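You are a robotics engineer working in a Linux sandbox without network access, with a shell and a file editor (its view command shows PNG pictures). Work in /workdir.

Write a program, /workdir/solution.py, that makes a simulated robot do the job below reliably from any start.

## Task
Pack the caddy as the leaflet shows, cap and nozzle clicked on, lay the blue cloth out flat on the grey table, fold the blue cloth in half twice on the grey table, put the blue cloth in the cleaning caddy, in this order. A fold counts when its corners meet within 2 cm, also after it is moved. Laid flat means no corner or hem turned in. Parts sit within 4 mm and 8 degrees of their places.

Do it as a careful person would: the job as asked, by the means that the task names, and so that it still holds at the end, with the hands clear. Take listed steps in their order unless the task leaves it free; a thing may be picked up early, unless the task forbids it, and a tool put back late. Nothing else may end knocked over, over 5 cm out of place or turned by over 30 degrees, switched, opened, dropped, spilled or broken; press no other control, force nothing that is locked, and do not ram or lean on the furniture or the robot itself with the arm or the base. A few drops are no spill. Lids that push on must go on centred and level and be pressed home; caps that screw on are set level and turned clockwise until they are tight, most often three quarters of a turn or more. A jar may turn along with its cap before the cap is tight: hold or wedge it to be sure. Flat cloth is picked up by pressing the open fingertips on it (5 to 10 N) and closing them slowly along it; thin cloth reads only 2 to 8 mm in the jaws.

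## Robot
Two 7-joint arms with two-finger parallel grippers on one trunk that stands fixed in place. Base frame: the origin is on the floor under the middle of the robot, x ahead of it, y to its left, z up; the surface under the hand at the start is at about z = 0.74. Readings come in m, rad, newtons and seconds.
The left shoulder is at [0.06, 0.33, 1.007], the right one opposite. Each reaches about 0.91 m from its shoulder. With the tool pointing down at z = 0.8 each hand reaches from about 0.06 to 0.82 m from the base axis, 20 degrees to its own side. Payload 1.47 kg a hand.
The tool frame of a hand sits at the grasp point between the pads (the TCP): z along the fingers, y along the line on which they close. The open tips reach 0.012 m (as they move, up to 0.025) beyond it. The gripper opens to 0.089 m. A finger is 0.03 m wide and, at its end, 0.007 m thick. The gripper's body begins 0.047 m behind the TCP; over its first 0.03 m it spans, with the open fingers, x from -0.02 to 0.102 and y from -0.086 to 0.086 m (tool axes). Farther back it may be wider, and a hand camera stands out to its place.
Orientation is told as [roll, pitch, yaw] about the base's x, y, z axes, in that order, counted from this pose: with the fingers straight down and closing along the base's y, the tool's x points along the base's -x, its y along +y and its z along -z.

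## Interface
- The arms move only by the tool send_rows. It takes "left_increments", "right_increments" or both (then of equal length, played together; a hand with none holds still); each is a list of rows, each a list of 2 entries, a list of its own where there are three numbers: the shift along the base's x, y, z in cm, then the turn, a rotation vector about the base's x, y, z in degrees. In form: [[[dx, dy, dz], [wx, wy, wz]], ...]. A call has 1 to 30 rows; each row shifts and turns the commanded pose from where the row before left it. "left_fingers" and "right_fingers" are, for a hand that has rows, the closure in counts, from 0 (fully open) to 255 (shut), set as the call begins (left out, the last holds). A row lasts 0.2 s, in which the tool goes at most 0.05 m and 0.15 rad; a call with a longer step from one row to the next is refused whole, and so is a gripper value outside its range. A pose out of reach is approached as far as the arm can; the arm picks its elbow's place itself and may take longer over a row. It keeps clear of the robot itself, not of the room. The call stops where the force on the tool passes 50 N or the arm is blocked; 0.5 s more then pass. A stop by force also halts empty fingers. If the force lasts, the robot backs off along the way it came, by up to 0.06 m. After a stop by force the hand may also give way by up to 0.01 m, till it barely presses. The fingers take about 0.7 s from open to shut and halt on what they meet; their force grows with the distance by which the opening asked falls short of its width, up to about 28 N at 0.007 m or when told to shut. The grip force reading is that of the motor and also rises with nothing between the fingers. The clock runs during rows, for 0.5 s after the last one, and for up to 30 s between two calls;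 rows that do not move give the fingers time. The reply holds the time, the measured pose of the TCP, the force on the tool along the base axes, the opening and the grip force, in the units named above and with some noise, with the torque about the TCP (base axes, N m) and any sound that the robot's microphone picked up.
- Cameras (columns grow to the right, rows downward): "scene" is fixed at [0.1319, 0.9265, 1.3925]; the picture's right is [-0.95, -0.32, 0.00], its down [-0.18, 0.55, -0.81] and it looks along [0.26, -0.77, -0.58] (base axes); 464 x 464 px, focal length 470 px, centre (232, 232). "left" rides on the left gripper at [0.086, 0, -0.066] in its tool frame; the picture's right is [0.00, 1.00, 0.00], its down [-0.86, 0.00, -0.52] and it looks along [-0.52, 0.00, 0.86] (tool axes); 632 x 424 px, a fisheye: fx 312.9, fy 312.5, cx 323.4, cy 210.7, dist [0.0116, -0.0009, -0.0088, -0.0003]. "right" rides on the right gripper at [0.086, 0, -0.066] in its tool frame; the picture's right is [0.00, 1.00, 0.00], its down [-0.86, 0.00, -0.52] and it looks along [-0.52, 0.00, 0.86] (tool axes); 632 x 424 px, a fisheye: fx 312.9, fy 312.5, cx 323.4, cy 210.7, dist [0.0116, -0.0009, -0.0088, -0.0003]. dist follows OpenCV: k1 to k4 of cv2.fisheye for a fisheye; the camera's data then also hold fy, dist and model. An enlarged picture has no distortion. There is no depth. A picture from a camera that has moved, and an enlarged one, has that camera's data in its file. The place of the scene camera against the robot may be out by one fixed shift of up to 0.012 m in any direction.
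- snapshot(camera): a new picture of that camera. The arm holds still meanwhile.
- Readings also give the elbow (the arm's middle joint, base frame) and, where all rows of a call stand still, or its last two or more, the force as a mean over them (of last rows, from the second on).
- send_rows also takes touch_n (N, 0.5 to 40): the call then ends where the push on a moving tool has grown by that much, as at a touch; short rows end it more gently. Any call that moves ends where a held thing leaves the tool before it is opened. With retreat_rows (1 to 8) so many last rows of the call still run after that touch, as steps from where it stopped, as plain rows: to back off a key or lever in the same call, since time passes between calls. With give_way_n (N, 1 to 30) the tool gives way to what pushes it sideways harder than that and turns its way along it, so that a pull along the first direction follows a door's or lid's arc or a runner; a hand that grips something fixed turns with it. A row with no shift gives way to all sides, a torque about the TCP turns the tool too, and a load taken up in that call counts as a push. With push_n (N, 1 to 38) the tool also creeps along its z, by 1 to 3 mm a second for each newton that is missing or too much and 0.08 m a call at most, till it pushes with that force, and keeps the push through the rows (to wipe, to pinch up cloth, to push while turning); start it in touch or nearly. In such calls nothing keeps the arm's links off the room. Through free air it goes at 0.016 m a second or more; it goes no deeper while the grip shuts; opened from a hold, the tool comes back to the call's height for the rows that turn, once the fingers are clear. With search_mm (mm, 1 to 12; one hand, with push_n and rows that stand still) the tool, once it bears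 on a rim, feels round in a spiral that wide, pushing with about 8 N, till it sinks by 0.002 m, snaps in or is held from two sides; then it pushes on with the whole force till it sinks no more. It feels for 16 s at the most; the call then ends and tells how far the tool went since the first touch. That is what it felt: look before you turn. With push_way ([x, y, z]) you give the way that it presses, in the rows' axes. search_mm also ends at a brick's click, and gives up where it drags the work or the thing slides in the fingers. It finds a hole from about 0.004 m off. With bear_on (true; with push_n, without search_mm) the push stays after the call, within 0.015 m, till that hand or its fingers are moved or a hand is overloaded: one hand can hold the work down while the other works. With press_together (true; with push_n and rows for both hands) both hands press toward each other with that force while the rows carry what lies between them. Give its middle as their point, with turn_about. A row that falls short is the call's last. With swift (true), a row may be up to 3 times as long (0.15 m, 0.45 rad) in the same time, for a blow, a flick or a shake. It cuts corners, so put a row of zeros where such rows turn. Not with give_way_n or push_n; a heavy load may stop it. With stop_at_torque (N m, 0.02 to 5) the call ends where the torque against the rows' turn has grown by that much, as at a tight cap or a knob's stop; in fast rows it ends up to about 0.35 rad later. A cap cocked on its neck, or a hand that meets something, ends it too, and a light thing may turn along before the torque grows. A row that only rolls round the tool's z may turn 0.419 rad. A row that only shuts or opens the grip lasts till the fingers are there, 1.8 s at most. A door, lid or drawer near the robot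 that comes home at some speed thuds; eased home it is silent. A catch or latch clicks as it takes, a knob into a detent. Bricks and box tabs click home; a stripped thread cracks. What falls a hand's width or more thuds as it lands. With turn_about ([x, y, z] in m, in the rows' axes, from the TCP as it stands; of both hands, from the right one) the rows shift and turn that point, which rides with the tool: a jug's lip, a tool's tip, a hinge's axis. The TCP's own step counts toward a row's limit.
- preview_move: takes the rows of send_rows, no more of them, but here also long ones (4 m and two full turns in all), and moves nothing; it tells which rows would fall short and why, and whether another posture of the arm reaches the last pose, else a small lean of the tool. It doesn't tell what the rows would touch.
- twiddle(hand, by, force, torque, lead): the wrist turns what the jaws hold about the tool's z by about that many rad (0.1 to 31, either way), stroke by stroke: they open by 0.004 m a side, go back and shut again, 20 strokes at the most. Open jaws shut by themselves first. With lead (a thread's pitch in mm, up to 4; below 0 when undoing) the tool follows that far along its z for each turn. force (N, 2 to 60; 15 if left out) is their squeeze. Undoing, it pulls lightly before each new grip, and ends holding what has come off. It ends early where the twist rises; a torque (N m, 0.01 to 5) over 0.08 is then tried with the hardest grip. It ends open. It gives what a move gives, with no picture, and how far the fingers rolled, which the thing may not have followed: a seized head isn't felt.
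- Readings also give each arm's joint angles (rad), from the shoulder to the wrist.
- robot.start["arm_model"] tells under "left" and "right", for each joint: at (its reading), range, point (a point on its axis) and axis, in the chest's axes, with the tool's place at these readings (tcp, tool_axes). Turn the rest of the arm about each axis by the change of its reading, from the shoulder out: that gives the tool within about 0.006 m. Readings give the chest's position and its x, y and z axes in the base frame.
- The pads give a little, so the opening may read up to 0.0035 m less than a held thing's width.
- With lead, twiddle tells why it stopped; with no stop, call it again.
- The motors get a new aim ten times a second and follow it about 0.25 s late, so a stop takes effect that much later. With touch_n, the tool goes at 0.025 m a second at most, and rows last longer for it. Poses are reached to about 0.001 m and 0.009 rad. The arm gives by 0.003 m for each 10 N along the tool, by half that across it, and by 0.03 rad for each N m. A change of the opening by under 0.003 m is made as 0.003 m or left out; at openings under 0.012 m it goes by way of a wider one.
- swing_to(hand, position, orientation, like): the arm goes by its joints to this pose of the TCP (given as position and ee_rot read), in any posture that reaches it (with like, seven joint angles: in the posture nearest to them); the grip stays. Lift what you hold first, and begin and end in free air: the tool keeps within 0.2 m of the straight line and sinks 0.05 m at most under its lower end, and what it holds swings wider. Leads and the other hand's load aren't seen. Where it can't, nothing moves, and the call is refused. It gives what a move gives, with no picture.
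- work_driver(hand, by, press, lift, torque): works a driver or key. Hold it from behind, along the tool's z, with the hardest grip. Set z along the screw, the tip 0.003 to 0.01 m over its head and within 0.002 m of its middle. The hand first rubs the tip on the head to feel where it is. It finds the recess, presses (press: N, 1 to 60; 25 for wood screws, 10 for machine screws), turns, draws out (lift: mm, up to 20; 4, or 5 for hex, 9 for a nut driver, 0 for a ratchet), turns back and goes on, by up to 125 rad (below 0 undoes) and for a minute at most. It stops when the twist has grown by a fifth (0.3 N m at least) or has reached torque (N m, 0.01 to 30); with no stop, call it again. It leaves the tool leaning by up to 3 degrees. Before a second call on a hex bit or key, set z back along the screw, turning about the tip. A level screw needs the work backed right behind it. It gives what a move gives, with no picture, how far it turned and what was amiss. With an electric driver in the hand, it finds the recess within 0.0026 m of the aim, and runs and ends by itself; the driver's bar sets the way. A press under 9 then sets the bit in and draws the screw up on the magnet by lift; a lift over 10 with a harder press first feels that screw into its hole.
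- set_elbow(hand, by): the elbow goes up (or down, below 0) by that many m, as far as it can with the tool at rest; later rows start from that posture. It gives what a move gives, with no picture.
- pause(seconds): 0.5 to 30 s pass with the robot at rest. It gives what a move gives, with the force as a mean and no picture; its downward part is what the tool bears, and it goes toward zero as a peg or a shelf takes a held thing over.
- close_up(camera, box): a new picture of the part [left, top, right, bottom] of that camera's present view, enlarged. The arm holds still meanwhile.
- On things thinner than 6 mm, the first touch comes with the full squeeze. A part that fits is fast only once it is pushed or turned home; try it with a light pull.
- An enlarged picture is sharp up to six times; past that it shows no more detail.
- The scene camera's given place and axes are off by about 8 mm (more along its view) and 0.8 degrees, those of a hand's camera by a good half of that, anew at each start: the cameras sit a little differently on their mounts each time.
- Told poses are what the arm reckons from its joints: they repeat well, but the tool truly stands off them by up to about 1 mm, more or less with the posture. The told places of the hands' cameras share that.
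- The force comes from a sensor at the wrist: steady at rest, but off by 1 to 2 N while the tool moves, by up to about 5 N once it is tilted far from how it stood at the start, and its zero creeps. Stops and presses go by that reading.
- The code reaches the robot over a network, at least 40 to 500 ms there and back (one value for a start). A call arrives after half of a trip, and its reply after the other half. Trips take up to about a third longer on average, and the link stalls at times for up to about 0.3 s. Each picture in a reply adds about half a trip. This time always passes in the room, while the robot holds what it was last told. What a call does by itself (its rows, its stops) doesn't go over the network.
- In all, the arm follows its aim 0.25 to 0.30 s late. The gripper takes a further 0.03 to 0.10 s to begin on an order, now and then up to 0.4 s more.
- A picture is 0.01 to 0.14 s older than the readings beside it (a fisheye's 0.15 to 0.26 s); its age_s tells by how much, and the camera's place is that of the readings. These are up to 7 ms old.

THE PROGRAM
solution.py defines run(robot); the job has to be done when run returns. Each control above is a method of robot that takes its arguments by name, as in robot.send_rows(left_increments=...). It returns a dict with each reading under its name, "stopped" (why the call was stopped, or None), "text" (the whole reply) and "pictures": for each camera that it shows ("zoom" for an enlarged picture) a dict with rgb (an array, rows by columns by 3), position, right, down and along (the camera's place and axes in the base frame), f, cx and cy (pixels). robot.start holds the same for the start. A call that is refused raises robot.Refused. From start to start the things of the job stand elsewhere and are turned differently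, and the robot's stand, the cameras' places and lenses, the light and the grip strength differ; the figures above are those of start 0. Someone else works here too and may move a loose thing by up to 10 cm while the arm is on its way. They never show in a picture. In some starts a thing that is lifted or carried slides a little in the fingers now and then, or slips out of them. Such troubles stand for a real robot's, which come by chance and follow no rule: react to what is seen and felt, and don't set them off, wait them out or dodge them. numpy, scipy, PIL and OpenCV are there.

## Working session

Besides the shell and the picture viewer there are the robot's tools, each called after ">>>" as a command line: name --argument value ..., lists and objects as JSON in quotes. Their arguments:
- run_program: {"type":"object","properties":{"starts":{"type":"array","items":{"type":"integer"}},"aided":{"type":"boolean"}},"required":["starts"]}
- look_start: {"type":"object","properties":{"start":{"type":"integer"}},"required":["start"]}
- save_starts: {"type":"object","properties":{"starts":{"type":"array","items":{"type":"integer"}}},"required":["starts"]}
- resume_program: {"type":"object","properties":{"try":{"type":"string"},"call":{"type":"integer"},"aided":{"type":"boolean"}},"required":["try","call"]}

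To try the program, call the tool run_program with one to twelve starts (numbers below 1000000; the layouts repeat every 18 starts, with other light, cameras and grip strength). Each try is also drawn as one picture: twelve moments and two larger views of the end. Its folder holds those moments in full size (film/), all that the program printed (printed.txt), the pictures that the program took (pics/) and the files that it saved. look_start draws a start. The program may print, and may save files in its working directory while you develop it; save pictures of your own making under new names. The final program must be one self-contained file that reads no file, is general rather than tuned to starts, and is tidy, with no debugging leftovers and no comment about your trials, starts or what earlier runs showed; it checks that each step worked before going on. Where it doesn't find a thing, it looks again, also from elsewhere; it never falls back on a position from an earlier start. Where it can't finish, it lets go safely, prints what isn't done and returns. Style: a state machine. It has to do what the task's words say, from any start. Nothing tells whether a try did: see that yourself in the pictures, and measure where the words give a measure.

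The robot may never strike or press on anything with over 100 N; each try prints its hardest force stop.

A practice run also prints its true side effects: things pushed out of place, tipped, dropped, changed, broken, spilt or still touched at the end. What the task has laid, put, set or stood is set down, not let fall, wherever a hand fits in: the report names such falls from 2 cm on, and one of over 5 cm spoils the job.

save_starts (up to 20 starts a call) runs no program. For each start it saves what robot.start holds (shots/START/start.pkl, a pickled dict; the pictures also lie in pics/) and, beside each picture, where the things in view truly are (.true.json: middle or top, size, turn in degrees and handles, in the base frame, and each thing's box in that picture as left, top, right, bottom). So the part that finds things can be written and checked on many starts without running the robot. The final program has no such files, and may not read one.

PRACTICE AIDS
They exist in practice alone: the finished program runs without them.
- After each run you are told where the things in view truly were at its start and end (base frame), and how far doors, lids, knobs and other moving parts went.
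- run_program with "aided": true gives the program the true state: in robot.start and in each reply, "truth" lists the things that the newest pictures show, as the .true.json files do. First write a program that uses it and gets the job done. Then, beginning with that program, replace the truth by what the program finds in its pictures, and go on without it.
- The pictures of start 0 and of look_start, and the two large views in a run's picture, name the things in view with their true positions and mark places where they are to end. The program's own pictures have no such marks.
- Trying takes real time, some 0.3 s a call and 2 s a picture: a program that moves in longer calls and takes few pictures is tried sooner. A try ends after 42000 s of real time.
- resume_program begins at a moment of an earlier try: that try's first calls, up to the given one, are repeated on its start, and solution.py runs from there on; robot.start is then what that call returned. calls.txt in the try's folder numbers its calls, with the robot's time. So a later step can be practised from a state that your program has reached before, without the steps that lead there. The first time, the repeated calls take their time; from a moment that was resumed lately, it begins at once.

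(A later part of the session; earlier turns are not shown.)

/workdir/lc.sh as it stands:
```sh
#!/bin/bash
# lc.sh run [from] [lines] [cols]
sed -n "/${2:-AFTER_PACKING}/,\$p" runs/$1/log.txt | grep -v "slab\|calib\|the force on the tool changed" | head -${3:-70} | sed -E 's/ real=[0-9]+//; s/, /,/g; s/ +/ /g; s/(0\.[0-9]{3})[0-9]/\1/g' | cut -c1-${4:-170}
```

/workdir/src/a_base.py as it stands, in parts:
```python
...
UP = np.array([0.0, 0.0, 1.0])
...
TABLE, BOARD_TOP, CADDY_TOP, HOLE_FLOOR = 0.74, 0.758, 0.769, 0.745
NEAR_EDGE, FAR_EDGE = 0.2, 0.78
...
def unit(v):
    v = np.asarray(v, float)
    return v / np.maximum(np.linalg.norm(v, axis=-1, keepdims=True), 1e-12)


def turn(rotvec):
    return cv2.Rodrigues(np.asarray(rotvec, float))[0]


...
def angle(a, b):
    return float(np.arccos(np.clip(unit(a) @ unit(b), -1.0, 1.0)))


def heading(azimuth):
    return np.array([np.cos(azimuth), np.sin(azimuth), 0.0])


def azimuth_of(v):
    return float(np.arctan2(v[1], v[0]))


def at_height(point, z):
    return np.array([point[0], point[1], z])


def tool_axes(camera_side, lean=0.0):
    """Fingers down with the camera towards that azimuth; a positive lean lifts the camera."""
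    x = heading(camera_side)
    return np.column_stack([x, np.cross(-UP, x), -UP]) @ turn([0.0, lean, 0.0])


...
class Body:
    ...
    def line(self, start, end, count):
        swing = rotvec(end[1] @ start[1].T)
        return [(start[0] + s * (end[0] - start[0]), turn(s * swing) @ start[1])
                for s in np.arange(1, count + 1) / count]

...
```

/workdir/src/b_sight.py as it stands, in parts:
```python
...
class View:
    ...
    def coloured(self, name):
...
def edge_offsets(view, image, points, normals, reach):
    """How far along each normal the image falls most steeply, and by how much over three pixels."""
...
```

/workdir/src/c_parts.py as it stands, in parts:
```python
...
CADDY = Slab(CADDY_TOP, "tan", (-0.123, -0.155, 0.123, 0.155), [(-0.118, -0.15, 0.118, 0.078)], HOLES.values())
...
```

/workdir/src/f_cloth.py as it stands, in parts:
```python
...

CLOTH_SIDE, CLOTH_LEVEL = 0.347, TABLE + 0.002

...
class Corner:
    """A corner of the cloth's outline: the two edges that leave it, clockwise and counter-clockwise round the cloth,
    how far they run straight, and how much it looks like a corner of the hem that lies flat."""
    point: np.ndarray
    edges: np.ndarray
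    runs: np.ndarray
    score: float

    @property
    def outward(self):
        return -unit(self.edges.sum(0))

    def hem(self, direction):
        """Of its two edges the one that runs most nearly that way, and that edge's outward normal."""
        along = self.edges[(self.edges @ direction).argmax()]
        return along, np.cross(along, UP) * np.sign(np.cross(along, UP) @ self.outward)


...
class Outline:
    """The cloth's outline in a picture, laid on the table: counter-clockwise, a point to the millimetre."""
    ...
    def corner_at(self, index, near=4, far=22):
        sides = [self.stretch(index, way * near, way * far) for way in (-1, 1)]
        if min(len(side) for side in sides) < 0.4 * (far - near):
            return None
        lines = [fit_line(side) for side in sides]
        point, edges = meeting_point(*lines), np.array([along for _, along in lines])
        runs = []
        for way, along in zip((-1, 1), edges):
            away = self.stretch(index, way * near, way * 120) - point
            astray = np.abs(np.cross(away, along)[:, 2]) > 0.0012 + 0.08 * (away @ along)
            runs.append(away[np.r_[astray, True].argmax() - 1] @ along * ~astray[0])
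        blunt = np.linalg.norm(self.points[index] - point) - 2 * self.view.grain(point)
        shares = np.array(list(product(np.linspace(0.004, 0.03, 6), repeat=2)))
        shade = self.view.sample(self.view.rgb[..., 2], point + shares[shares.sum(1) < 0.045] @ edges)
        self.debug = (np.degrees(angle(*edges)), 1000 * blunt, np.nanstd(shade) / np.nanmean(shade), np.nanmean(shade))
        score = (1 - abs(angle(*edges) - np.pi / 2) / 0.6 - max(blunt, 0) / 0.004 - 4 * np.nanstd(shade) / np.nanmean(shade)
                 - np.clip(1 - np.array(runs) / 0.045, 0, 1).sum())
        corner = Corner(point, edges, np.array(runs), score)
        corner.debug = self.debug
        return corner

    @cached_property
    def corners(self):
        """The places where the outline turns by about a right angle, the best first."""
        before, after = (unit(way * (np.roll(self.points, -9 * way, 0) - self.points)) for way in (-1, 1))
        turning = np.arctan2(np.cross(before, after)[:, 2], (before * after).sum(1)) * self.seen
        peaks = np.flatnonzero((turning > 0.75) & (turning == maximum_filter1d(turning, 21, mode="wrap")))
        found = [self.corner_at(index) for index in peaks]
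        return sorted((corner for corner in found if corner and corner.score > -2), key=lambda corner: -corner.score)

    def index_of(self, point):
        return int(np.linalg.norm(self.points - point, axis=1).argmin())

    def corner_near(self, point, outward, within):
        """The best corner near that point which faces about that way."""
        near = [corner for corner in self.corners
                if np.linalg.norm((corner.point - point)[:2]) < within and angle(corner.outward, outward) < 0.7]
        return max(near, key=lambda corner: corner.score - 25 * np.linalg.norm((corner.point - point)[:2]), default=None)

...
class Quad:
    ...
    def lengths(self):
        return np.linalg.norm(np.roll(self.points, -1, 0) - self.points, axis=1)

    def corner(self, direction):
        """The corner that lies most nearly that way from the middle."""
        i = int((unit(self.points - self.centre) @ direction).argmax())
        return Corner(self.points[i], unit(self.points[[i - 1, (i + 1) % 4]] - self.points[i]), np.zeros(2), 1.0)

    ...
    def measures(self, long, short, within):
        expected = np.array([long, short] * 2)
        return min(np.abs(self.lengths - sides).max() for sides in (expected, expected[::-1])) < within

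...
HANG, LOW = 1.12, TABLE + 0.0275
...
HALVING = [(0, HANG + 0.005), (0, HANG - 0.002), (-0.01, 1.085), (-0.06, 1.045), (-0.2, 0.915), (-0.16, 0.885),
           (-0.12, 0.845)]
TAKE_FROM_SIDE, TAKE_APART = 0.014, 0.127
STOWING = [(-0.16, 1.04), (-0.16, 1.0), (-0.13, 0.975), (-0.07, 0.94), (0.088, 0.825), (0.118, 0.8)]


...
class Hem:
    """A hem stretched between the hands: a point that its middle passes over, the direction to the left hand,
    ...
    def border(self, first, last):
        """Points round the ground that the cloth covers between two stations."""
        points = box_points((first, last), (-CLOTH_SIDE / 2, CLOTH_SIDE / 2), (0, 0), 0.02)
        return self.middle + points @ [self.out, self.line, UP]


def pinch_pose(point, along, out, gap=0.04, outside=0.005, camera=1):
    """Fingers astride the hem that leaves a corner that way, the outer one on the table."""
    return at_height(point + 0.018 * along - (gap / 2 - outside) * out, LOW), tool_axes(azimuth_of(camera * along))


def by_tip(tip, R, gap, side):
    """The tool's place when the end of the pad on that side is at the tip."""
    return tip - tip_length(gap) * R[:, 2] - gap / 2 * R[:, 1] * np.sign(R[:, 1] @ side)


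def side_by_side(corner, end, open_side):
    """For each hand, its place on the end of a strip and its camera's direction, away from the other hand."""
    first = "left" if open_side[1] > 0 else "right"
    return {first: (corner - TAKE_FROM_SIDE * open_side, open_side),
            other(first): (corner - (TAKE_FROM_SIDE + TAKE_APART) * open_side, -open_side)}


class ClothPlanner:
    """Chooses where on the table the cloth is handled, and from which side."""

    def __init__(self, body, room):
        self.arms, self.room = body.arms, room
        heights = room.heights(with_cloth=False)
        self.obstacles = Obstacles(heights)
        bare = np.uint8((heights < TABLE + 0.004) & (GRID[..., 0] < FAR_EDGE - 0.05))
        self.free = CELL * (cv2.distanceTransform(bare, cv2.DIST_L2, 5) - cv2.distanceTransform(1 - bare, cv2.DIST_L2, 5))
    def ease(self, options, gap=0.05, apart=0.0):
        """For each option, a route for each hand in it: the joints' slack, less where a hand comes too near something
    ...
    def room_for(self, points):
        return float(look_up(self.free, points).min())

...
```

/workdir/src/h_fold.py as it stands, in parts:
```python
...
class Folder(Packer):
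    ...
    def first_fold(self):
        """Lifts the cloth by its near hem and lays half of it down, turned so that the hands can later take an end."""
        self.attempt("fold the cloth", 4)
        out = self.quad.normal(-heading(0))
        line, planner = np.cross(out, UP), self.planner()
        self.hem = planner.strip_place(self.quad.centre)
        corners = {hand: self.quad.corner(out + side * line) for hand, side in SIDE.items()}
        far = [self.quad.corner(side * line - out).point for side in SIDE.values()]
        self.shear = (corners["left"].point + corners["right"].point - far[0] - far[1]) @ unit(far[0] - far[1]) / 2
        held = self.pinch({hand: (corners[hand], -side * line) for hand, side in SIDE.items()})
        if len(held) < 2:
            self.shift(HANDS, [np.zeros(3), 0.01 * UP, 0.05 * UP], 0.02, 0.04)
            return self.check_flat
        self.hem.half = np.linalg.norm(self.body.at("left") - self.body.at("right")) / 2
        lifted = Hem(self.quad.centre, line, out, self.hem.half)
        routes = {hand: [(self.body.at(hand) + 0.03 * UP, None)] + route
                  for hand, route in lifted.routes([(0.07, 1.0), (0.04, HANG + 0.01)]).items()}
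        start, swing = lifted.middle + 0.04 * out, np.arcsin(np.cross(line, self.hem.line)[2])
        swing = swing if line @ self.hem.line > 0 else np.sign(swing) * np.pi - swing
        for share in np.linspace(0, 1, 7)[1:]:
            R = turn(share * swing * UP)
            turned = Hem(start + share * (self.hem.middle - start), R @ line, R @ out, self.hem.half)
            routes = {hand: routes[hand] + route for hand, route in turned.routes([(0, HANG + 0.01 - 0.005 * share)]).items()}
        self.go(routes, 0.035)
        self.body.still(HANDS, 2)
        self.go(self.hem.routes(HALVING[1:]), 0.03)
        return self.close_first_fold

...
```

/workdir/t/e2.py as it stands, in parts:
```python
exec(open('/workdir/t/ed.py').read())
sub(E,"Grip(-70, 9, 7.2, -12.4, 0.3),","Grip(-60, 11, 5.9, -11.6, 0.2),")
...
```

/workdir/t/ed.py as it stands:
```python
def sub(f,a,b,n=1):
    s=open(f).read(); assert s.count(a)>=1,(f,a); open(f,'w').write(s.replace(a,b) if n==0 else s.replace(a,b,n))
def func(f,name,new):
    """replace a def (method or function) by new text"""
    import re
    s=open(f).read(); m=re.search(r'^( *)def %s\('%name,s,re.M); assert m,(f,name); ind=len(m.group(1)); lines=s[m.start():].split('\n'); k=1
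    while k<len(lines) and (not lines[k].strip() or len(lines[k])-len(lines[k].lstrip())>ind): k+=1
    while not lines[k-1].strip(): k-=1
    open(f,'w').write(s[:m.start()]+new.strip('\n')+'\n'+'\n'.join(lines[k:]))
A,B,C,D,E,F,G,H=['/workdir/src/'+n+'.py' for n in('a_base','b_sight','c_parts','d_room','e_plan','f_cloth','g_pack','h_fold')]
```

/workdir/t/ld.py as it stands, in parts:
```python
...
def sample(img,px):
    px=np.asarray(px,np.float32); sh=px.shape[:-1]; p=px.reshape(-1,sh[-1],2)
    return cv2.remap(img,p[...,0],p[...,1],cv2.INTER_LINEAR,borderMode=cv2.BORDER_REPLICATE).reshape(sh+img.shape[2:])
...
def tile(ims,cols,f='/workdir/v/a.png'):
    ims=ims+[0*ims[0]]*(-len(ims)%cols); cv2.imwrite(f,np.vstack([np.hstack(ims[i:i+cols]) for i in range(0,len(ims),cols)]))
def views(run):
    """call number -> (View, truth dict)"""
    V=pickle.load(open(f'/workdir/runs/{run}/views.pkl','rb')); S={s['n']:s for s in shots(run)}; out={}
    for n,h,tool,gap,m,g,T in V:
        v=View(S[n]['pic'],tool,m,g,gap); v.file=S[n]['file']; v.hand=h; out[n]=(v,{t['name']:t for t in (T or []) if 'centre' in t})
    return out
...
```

View /workdir/v/a.png

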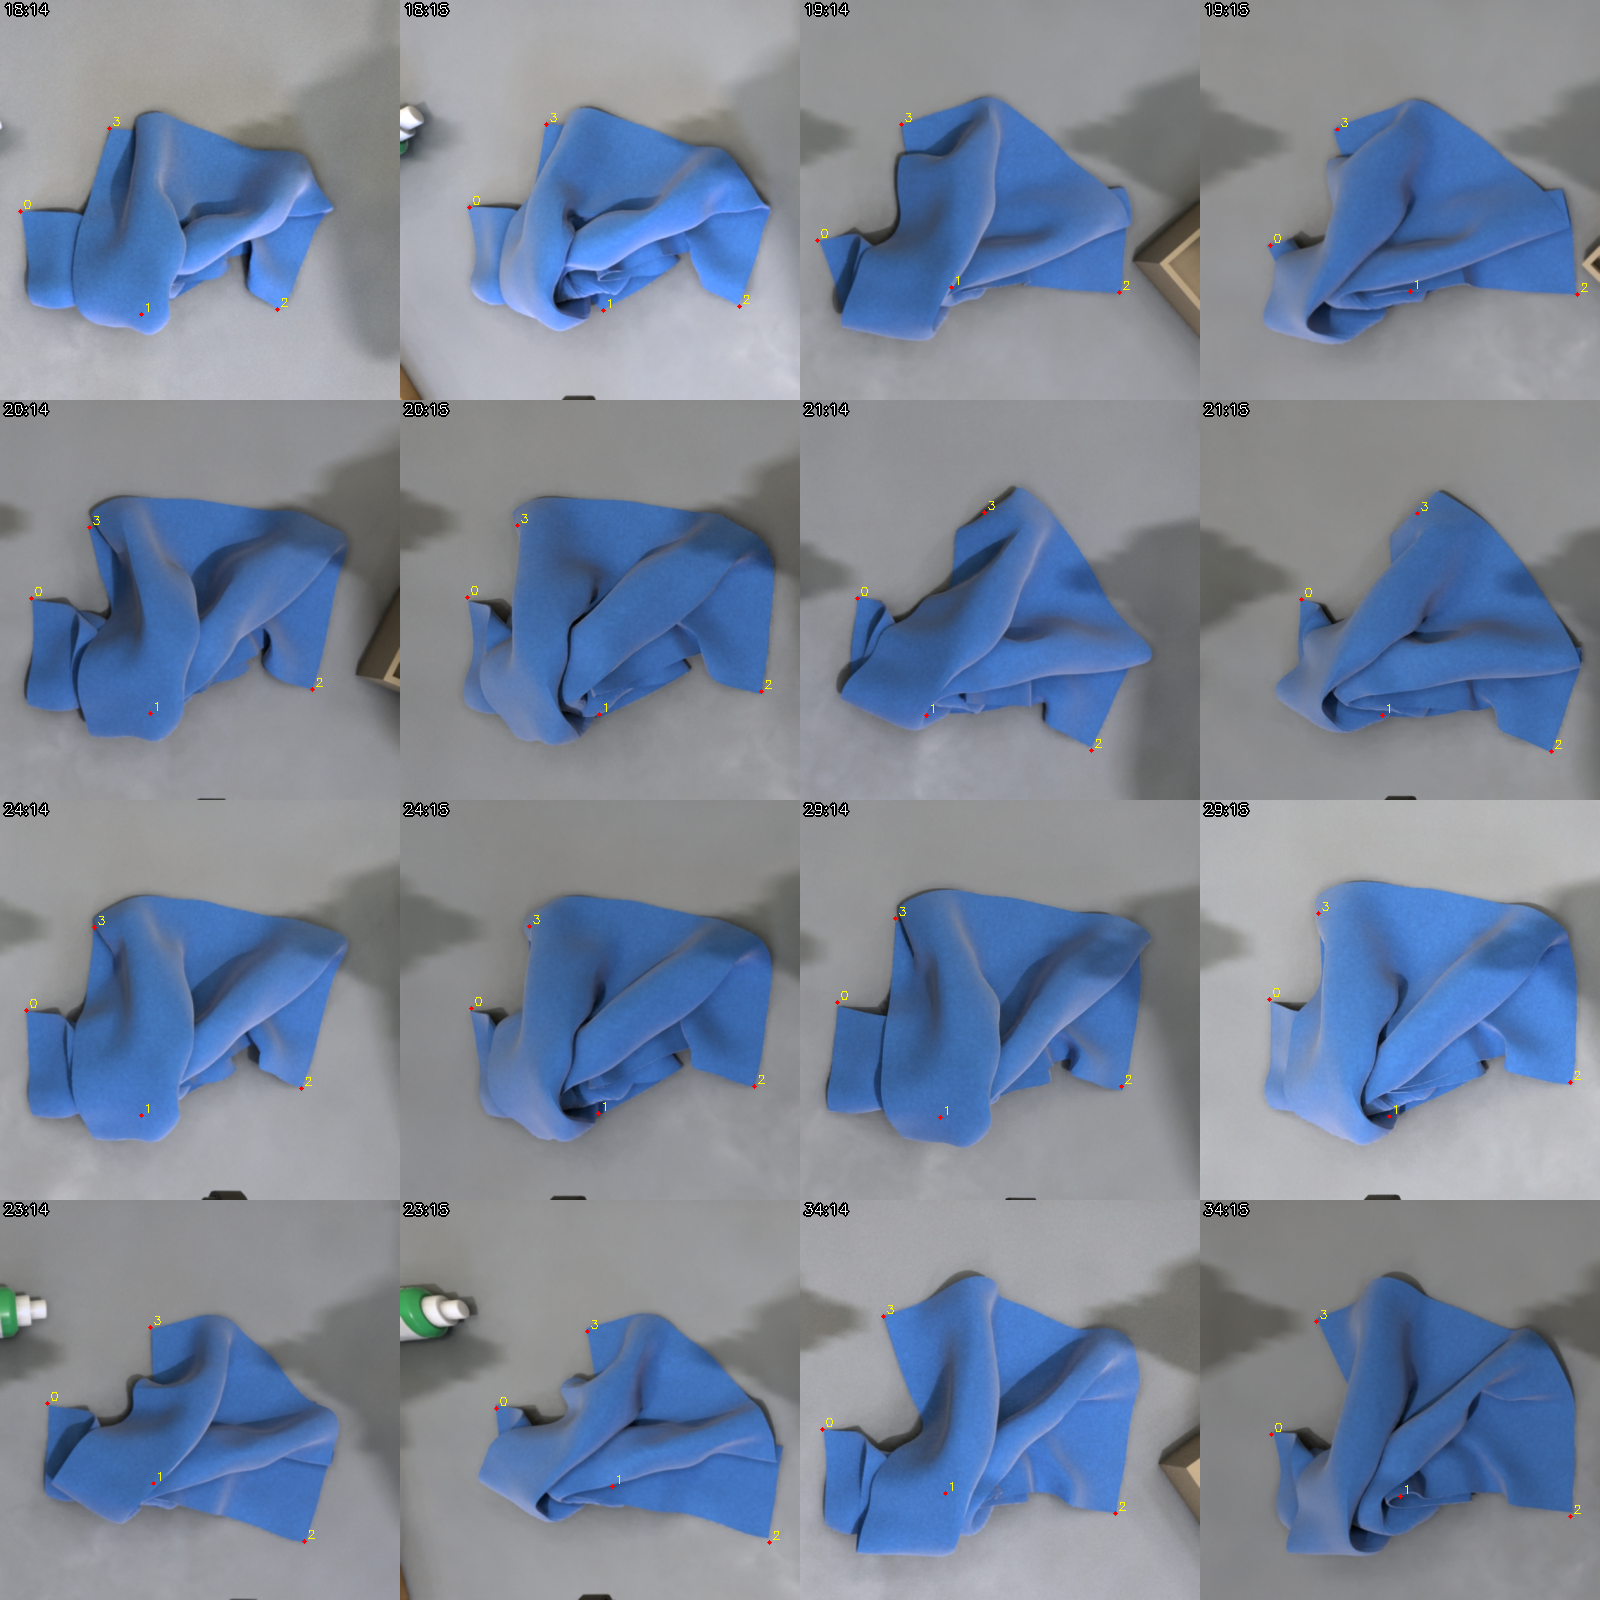

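```bash
cd /workdir; for s in 18 19 20 21 22 23 24 28 29 31 32 34; do ./lc.sh 025_start$s AFTER_PACKING 400 200 | grep -A3 "CHECK_FLAT" | grep "CHECK_FLAT\|quad len" | sed -E 's/.*open ([0-9.]+) top ([0-9]+).*/\1 \2/; s/ quad//; s/\[.C.*|\[.--.*//' | paste -s -d' ' | sed -E 's/ (0\.[0-9]+|1\.00) /\n\1 /g' | grep "^0\.[89]\|^1" | sed "s/^/$s: /"; done; cat t/k3.py; for s in 19 22 23 28 31 34; do echo $s; ./lc.sh 025_start$s AFTER_PACKING 8 100 | grep pair; done
```

```text
18: 0.99 6  len [352 352 353 352] dents [2 2 4 4] tips [3 4 6 5] 
19: 0.97 24  len [361 353 335 348] dents [ 2 18 1 3] tips [ 5 5 20 3] 
19: 0.98 12  len [355 353 347 345] dents [ 3 4 16 1] tips [ 5 5 18 2] 
20: 0.97 13  len [356 357 346 342] dents [9 5 2 3] tips [12 8 4 4] 
21: 0.98 9  len [351 346 351 356] dents [ 1 2 5 28] tips [30 3 7 4] 
21: 1.00 13  len [355 354 352 354] dents [13 1 3 12] tips [19 3 5 1] 
21: 1.00 18  len [362 355 341 354] dents [13 1 3 18] tips [24 2 4 4] 
21: 1.00 18  len [364 356 339 354] dents [12 1 2 18] tips [24 1 4 3] 
22: 0.97 37  len [343 345 351 358] dents [12 5 3 9] tips [14 2 7 5] 
22: 0.98 32  len [347 344 355 360] dents [ 4 6 2 23] tips [25 3 8 5] 
22: 0.96 8  len [333 354 335 353] dents [0 1 3 0] tips [2 1 5 1] 
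23: 0.98 6  len [351 344 351 355] dents [5 6 2 1] tips [7 2 8 3] 
24: 1.00 8  len [353 352 354 355] dents [5 3 5 1] tips [3 8 4 6] 
28: 0.99 6  len [349 346 351 353] dents [5 3 4 1] tips [7 2 7 2] 
31: 0.96 44  len [338 342 358 356] dents [ 4 12 3 1] tips [ 1 14 9 3] 
31: 0.96 42  len [341 343 358 357] dents [ 3 10 2 3] tips [ 3 13 9 3] 
32: 0.96 18  len [348 345 347 345] dents [9 2 6 4] tips [4 6 7 6] 
34: 0.98 5  len [352 345 353 356] dents [1 6 2 1] tips [3 2 8 2] 
exec(open('/workdir/t/ld.py').read())
ims=[]
for a in sys.argv[2:]:
    run,n=a.split(':'); v,T=views(run)[int(n)]; size=400; im=plain(v,size); k=size/max(v.size); o=Outline(v)
    for i,c in enumerate(T['blue cloth']['own_corners']):
        q=v.pixels(c)*k; cv2.putText(im,str(i),(int(q[0])+5,int(q[1])-5),0,.5,(0,255,255))
    for c in o.corners[:6]:
        q=v.pixels(c.point)*k; cv2.circle(im,(int(q[0]),int(q[1])),3,(0,0,255),1); cv2.putText(im,'%.1f'%c.score,(int(q[0])-10,int(q[1])+15),0,.4,(0,0,255))
    ims.append(label(im,a[4:].replace('start','')))
tile(ims,int(sys.argv[1]))
19
 pair 0.42 way 1 C3[-1 1] s-0.37 / C2[1 2] s0.79 hem 300
 pair -0.35 way -1 -- s-0.55 / C2[1 2] s0.79 hem 257
 pair -0.85 way 1 -- s-0.55 / C3[1 4] s0.07 hem 234
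 pair -0.42 way -1 C0[ 0 -1] s-0.71 / C2[1 2] s0.79 hem 332
22
 pair 0.83 way 1 C3[-2 1] s0.66 / C2[0 0] s0.17 hem 343
 pair -0.37 way 1 C3[-2 1] s0.66 / -- s-0.92 hem 255
 pair -0.18 way -1 C0[-2 1] s0.15 / C2[0 0] s0.17 hem 344
23
 pair 1.47 way 1 C3[-1 -1] s0.62 / C2[4 1] s0.85 hem 311
 pair 0.24 way -1 C0[-1 -1] s-0.11 / C2[4 1] s0.85 hem 341
 pair -0.34 way -1 -- s-0.66 / C2[4 1] s0.85 hem 262
 pair -0.05 way 1 -- s-0.66 / C3[3 0] s0.60 hem 274
 pair -0.80 way 1 -- s-1.22 / C2[4 1] s0.85 hem 391
 pair -0.63 way 1 -- s-1.23 / C2[4 1] s0.85 hem 376
28
 pair 1.26 way 1 C3[-1 0] s0.53 / C2[ 2 -1] s0.73 hem 274
 pair -0.33 way 1 C3[-1 0] s0.53 / -- s0.11 hem 184
 pair 0.03 way -1 C0[-2 0] s-0.20 / C2[ 2 -1] s0.73 hem 323
 pair -0.86 way -1 -- s-0.83 / C2[ 2 -1] s0.73 hem 243
 pair -0.14 way 1 -- s-0.83 / C3[3 1] s0.68 hem 343
31
 pair 1.53 way 1 C3[ 1 -1] s0.89 / C2[ 1 -1] s0.64 hem 313
 pair -0.74 way 1 C3[ 1 -1] s0.89 / -- s-1.07 hem 402
 pair 0.54 way -1 C0[ 1 -1] s0.40 / C2[ 1 -1] s0.64 hem 346
 pair -0.36 way -1 -- s-0.49 / C2[ 1 -1] s0.64 hem 266
34
 pair 1.49 way 1 C3[1 0] s0.75 / C2[ 4 -1] s0.74 hem 342
 pair 0.22 way -1 C0[ 0 -1] s0.06 / C2[ 4 -1] s0.74 hem 361
 pair -0.78 way -1 -- s-1.01 / C2[ 4 -1] s0.74 hem 285
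 pair -0.71 way 1 -- s-1.01 / C3[2 0] s0.38 hem 258
```

```bash
cd /workdir; cp -r src src_0800
cat > /tmp/e1.py <<'E'
exec(open('/workdir/t/ed.py').read())
sub(F,'CLOTH_SIDE, CLOTH_LEVEL = 0.347,','CLOTH_SIDE, CLOTH_LEVEL = 0.35,')
sub(F,'''        self.debug = (np.degrees(angle(*edges)), 1000 * blunt, np.nanstd(shade) / np.nanmean(shade), np.nanmean(shade))
        score = (1 - abs(angle(*edges) - np.pi / 2) / 0.6 - max(blunt, 0) / 0.004 - 4 * np.nanstd(shade) / np.nanmean(shade)
                 - np.clip(1 - np.array(runs) / 0.045, 0, 1).sum())
        corner = Corner(point, edges, np.array(runs), score)
        corner.debug = self.debug
        return corner
''','''        shade = shade[shade > 0]
        uneven = shade.std() / shade.mean() if len(shade) else 1.0
        score = (1 - abs(angle(*edges) - np.pi / 2) / 0.6 - max(blunt, 0) / 0.004 - 4 * uneven
                 - np.clip(1 - np.array(runs) / 0.045, 0, 1).sum())
        return Corner(point, edges, score)
''')
sub(F,'''    how far they run straight, and how much it looks like a corner of the hem that lies flat."""
    point: np.ndarray
    edges: np.ndarray
    runs: np.ndarray
    score: float
''','''    and how much it looks like a corner of the hem that lies flat."""
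    point: np.ndarray
    edges: np.ndarray
    score: float = 1.0
''')
sub(F,'''unit(self.points[[i - 1, (i + 1) % 4]] - self.points[i]), np.zeros(2), 1.0)''','''unit(self.points[[i - 1, (i + 1) % 4]] - self.points[i]))''')
sub(F,'''    def corner_near(self''','''    def hollow(self, start, length):
        """How deep the deepest bay is in a stretch of the outline; a free hem has none."""
        points = np.float32(self.points[(start + np.arange(0, length, 5 * np.sign(length))) % len(self.points), :2])
        hull = cv2.convexHull(points)
        return max(cv2.pointPolygonTest(hull, (float(x), float(y)), True) for x, y in points)

    def corner_near(self''')
sub(F,'''    @property
    def is_flat(self):
        return self.measures(CLOTH_SIDE, CLOTH_SIDE, 0.016) and self.dents.max() < 0.011
''','''    def is_flat(self, within):
        """A hem that is turned in shortens two sides; a corner that is turned in leaves a dent."""
        return self.lengths.min() > CLOTH_SIDE - within and self.lengths.max() < CLOTH_SIDE + 0.02 and self.dents.max() < within


def table_edge(view, y):
    """How far ahead of the robot the table begins, from a picture that shows its edge near that y."""
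    points = np.linspace([NEAR_EDGE, y - 0.2, TABLE], [NEAR_EDGE, y + 0.2, TABLE], 80)
    offsets, fall = edge_offsets(view, view.rgb.max(2), points, np.tile(-heading(0), (len(points), 1)), 0.025)
    plain = (fall > 0.15) & (view.sample(view.coloured("blue") | view.fingers, points + [0.004, 0, 0]) < 0.5)
    return NEAR_EDGE - float(np.median(offsets[plain])) if plain.sum() > 8 else NEAR_EDGE
''')
sub(F,'''TAKE_FROM_SIDE, TAKE_APART = 0.014, 0.127
STOWING = [(-0.16, 1.04), (-0.16, 1.0), (-0.13, 0.975), (-0.07, 0.94), (0.088, 0.825), (0.118, 0.8)]
''','''UNROLLING = [(0.13, 1.05), (0.29, 0.955), (0.3, 0.885)]
TAKE_FROM_SIDE, TAKE_APART, OVERHANG = 0.014, 0.127, 0.019
STOWING = [(-0.141, 1.15), (-0.141, 1.04), (-0.141, 0.99), (-0.111, 0.965), (-0.061, 0.93), (0.064, 0.815), (0.099, 0.785)]
''')
func(F,'strip_place','''
    def unrolling(self, hand, corner, along, end, way):
        """The poses that take a corner up and draw its hem straight from the other end, about that way; and their ease."""
        routes = []
        for turned, raised in product(np.radians([0, -10, 10, -20, 20]), (0, 0.03, 0.06)):
            drawn = turn(turned * UP) @ way
            routes.append([pinch_pose(corner.point, *corner.hem(along))] + [
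                (at_height(end + far * drawn, max(z, UNROLLING[-1][1] + raised)), tool_axes(azimuth_of(-drawn)))
                for far, z in UNROLLING])
        eases = self.ease([{hand: route} for route in routes], 0.04)
        best = int(np.argmax(np.minimum(eases, 0.12) - 0.001 * np.arange(len(routes))))
        return routes[best][1:], eases[best]

    def strip_place(self, near):
        """Where the open side of the once folded cloth is to lie, so that the hands can then work side by side on it
        and push it to where the right hand can reach under the table's edge."""
        hems = []
        for x, y, turned in product(np.arange(0.41, 0.48, 0.015), near[1] + np.arange(-0.12, 0.121, 0.015),
                                    np.radians(range(66, 85, 3))):
            out = -heading(turned)
            hems.append(Hem(np.array([x, y, TABLE]) + CLOTH_SIDE / 4 * out, heading(turned + np.pi / 2), out))
        exits = np.array([hem.middle + (NEAR_EDGE - hem.middle[0]) / hem.line[0] * hem.line for hem in hems])
        rooms = np.array([self.room_for(np.r_[hem.border(-0.2, 0.02), np.linspace(point, point - 0.19 * hem.out, 10)])
                          for hem, point in zip(hems, exits)])
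        merits = 8 * np.minimum(rooms, 0.03) - 5 * np.maximum(-0.04 - exits[:, 1], 0)
        best = np.argsort(-merits, kind="stable")[:max((merits > 0.16).sum(), 30)]
        hems = [hems[i] for i in best]
        halving = self.ease([hem.routes(HALVING[::2] + [(0.01, 0.81)]) for hem in hems], apart=0.15)
        quartering = self.ease([{hand: [(at_height(place + along * hem.line, z), tool_axes(azimuth_of(camera)))
                                        for along, z in ((-0.18, LOW), (0, 0.89), (0.19, LOW + 0.01))]
                                 for hand, (place, camera) in side_by_side(hem.middle, hem.line, hem.out).items()}
                                for hem in hems])
        return hems[np.argmax(np.minimum(halving, quartering) + merits[best])]

    def stowing(self):
        """The right hand's poses that draw the cloth, hanging by its open corner, along a diagonal of the caddy's tray;
        and the way that it goes."""
        caddy, options = self.room.slabs[CADDY], []
        tray = caddy.place([0, -0.045, 0])
        for across, camera in product((1, -1), repeat=2):
            way = unit(caddy.place([across, -1, 0]) - caddy.centre)
            R = tool_axes(azimuth_of(way) + camera * np.pi / 2, np.radians(40))
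            aside, trailing = 0.02 * unit(tray - caddy.centre), turn(np.radians(25) * np.cross(UP, way)) @ R
            route = [(at_height(tray + along * way + aside * (along < 0), z), R if along < 0 else trailing) for along, z in STOWING]
            options.append((route, way))
        return options[int(self.ease([{"right": route} for route, _ in options], 0.04).argmax())]
''')
sub(F,'''class ClothPlanner:''','''def under_edge(corner, x, z, gap):
    """The right hand's pose, leaning over the table's edge, with the end of its lower pad at that place by the corner."""
    R = turn([0, -np.radians(38), 0]) @ tool_axes(-np.pi / 2)
    return by_tip(np.array([x, corner[1] + 0.011, z]), R, gap, -heading(0)), R


class ClothPlanner:''')
E
python3 /tmp/e1.py; cat > /tmp/t1.py <<'E'
exec(open('/workdir/t/ld.py').read())
print(np.cross(heading(0),UP), turn([0,-np.radians(38),0])@tool_axes(-np.pi/2)-turn(np.radians(38)*np.cross(heading(0),UP))@tool_axes(-np.pi/2))
way=heading(.3); R=tool_axes(.3+np.pi/2,.7); print((turn(np.radians(25)*np.cross(UP,way))@R)[:,2]@way)
for run in ['025_start%d'%s for s in(22,23,28,31,32,34)]+['029_start23']:
    V=views(run); out=[]
    for n,(v,T) in V.items():
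        if v.hand=='left' and v.fisheye is None and v.origin[2]>1.08 and v.origin[0]<.33: out.append((n,round(1000*table_edge(v,v.origin[1]),1)))
    print(run,out)
for s in (18,19,20,21,22,23,24,28,29,31,32,34):
    V=views('025_start%d'%s); line='%d:'%s
    for n in (14,15):
        v,T=V[n]; o=Outline(v); C=np.array(T['blue cloth']['own_corners'])
        for c in o.corners[:3]:
            if c.score<-.3: continue
            e=np.linalg.norm((C-c.point)[:,:2],axis=1); i=o.index_of(c.point); nm='C%d'%e.argmin() if e.min()<.02 else '--'
            line+=' %s%s %.2f h%d/%d'%(v.hand[0],nm,c.score,1000*o.hollow(i,310),1000*o.hollow(i,-310))
            if nm=='C2': line+=' E%s'%np.int32(1000*(o.points[(i+310)%len(o.points)]-C[3])[:2])
    print(line)
E
python3 /tmp/t1.py
```

```text
[ 0. -1.  0.] [[0. 0. 0.]
 [0. 0. 0.]
 [0. 0. 0.]]
-0.32323627569612495
025_start22 []
025_start23 []
025_start28 []
025_start31 []
025_start32 []
025_start34 []Traceback (most recent call last):
  File "/tmp/t1.py", line 5, in <module>
    V=views(run); out=[]
  File "<string>", line 57, in views
  File "<string>", line 14, in shots
KeyError: 'left_position'
```

```bash
cd /workdir; sed -i "s/+\['029_start23'\]//; s/v.origin\[2\]>1.08 and v.origin\[0\]<.33/v.origin[2]>1.08 and v.origin[0]<.45/" /tmp/t1.py; python3 /tmp/t1.py
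```

```text
[ 0. -1.  0.] [[0. 0. 0.]
 [0. 0. 0.]
 [0. 0. 0.]]
-0.32323627569612495
025_start22 [(14, 200.0), (45, 193.7), (50, 200.0), (79, 200.0), (94, 200.0)]
025_start23 [(58, 200.0)]
025_start28 [(58, 200.0)]
025_start31 [(14, 200.0), (61, 199.2), (76, 200.0)]
025_start32 [(14, 200.0), (43, 200.0), (58, 200.0), (63, 200.0), (98, 188.4), (103, 200.0), (112, 200.0)]
025_start34 [(58, 200.0)]
18: lC0 0.55 h13/20 lC2 0.03 h6/24 E[ 0 -9] l-- -0.10 h9/26 rC0 0.54 h9/21 rC2 0.36 h5/24 E[-4  3] rC3 -0.23 h29/5
19: lC2 0.76 h6/22 E[-12  -1] rC2 0.79 h7/15 E[-13   0] rC3 0.07 h21/7 r-- -0.19 h14/18
20: lC2 0.61 h1/24 E[13 -4] lC0 0.24 h13/30 l-- -0.14 h24/27 rC2 0.74 h0/22 E[ 1 -2] r-- -0.24 h20/26
21: lC2 0.77 h10/21 E[-1  0] l-- 0.10 h18/10 l-- -0.28 h21/24 rC2 0.79 h1/20 E[-14  18] r-- 0.29 h17/2
22: lC3 0.66 h27/24 lC2 0.58 h24/18 E[  5 -33] lC0 0.15 h18/30 rC3 0.53 h20/13 rC2 0.17 h17/13 E[  5 -37] r-- -0.03 h13/19
23: lC2 0.82 h5/18 E[ 0 -4] lC3 0.62 h31/5 lC0 -0.11 h18/28 rC2 0.85 h3/15 E[-1  0] rC3 0.60 h21/3 r-- 0.56 h13/20
24: lC2 0.27 h2/26 E[10 -4] l-- 0.03 h22/30 lC0 -0.05 h14/23 rC2 0.72 h0/23 E[-2  1]
28: lC2 0.83 h12/17 E[-33  12] lC3 0.53 h23/13 l-- 0.01 h11/21 rC2 0.73 h13/14 E[-34  12] rC3 0.68 h16/13 r-- 0.13 h12/19
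29: lC2 0.56 h5/24 E[ 9 -3] lC0 0.48 h16/21 l-- 0.25 h22/28 rC2 0.74 h1/21 E[ 1 -1] rC0 0.05 h7/21
31: lC3 0.89 h29/9 lC2 0.57 h10/24 E[ 1 -3] lC0 0.40 h17/35 rC3 0.81 h24/11 rC2 0.64 h8/19 E[  7 -23]
32: lC3 0.59 h27/2 rC2 0.79 h0/21 E[  6 -34] rC3 0.71 h25/0 r-- 0.21 h20/18
34: lC3 0.75 h32/9 lC2 0.74 h9/19 E[ 12 -32] lC0 0.06 h16/35 rC2 0.74 h11/18 E[ 18 -38] rC3 0.38 h21/18
```

```bash
cd /workdir; cat > /tmp/t1.py <<'E'
exec(open('/workdir/t/ld.py').read())
for run in ['025_start%d'%s for s in(22,23,28,31,32,34)]:
    V=views(run); out=[]
    for n,(v,T) in V.items():
        if v.fisheye is not None and v.origin[2]>1.05: out.append((n,v.hand[0],round(1000*table_edge(v,v.origin[1]),1)))
    print(run,*['%d%s:%.1f'%o for o in out])
E
python3 /tmp/t1.py
```

```text
025_start22 9l:195.8 10r:197.6 12l:195.5 13r:197.3 28r:197.6 30l:195.5 31r:197.6 46r:197.5 48l:195.8 49r:197.6 64r:197.3 80r:197.4 95r:197.4
025_start23 9l:195.9 10r:201.2 12l:195.8 13r:202.3 28r:201.9 44r:201.8 59r:201.6
025_start28 9l:194.4 10r:199.6 12l:194.9 13r:199.8 28r:199.6 44r:199.5 59r:199.4
025_start31 9l:198.8 10r:198.3 12l:199.0 13r:198.4 28r:198.7 30l:199.6 31r:198.2 46r:198.6 62r:198.7 77r:198.7
025_start32 9l:197.1 10r:198.7 12l:196.8 13r:199.1 28r:199.4 44r:199.6 59r:199.6 61l:190.1 62r:192.3 79r:199.6 81l:197.6 82r:200.9 99r:199.2 101l:194.2 102r:196.8 110l:194.0 111r:196.7
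025_start34 9l:197.3 10r:202.2 12l:197.4 13r:202.9 28r:202.1 44r:201.9 59r:202.5
```

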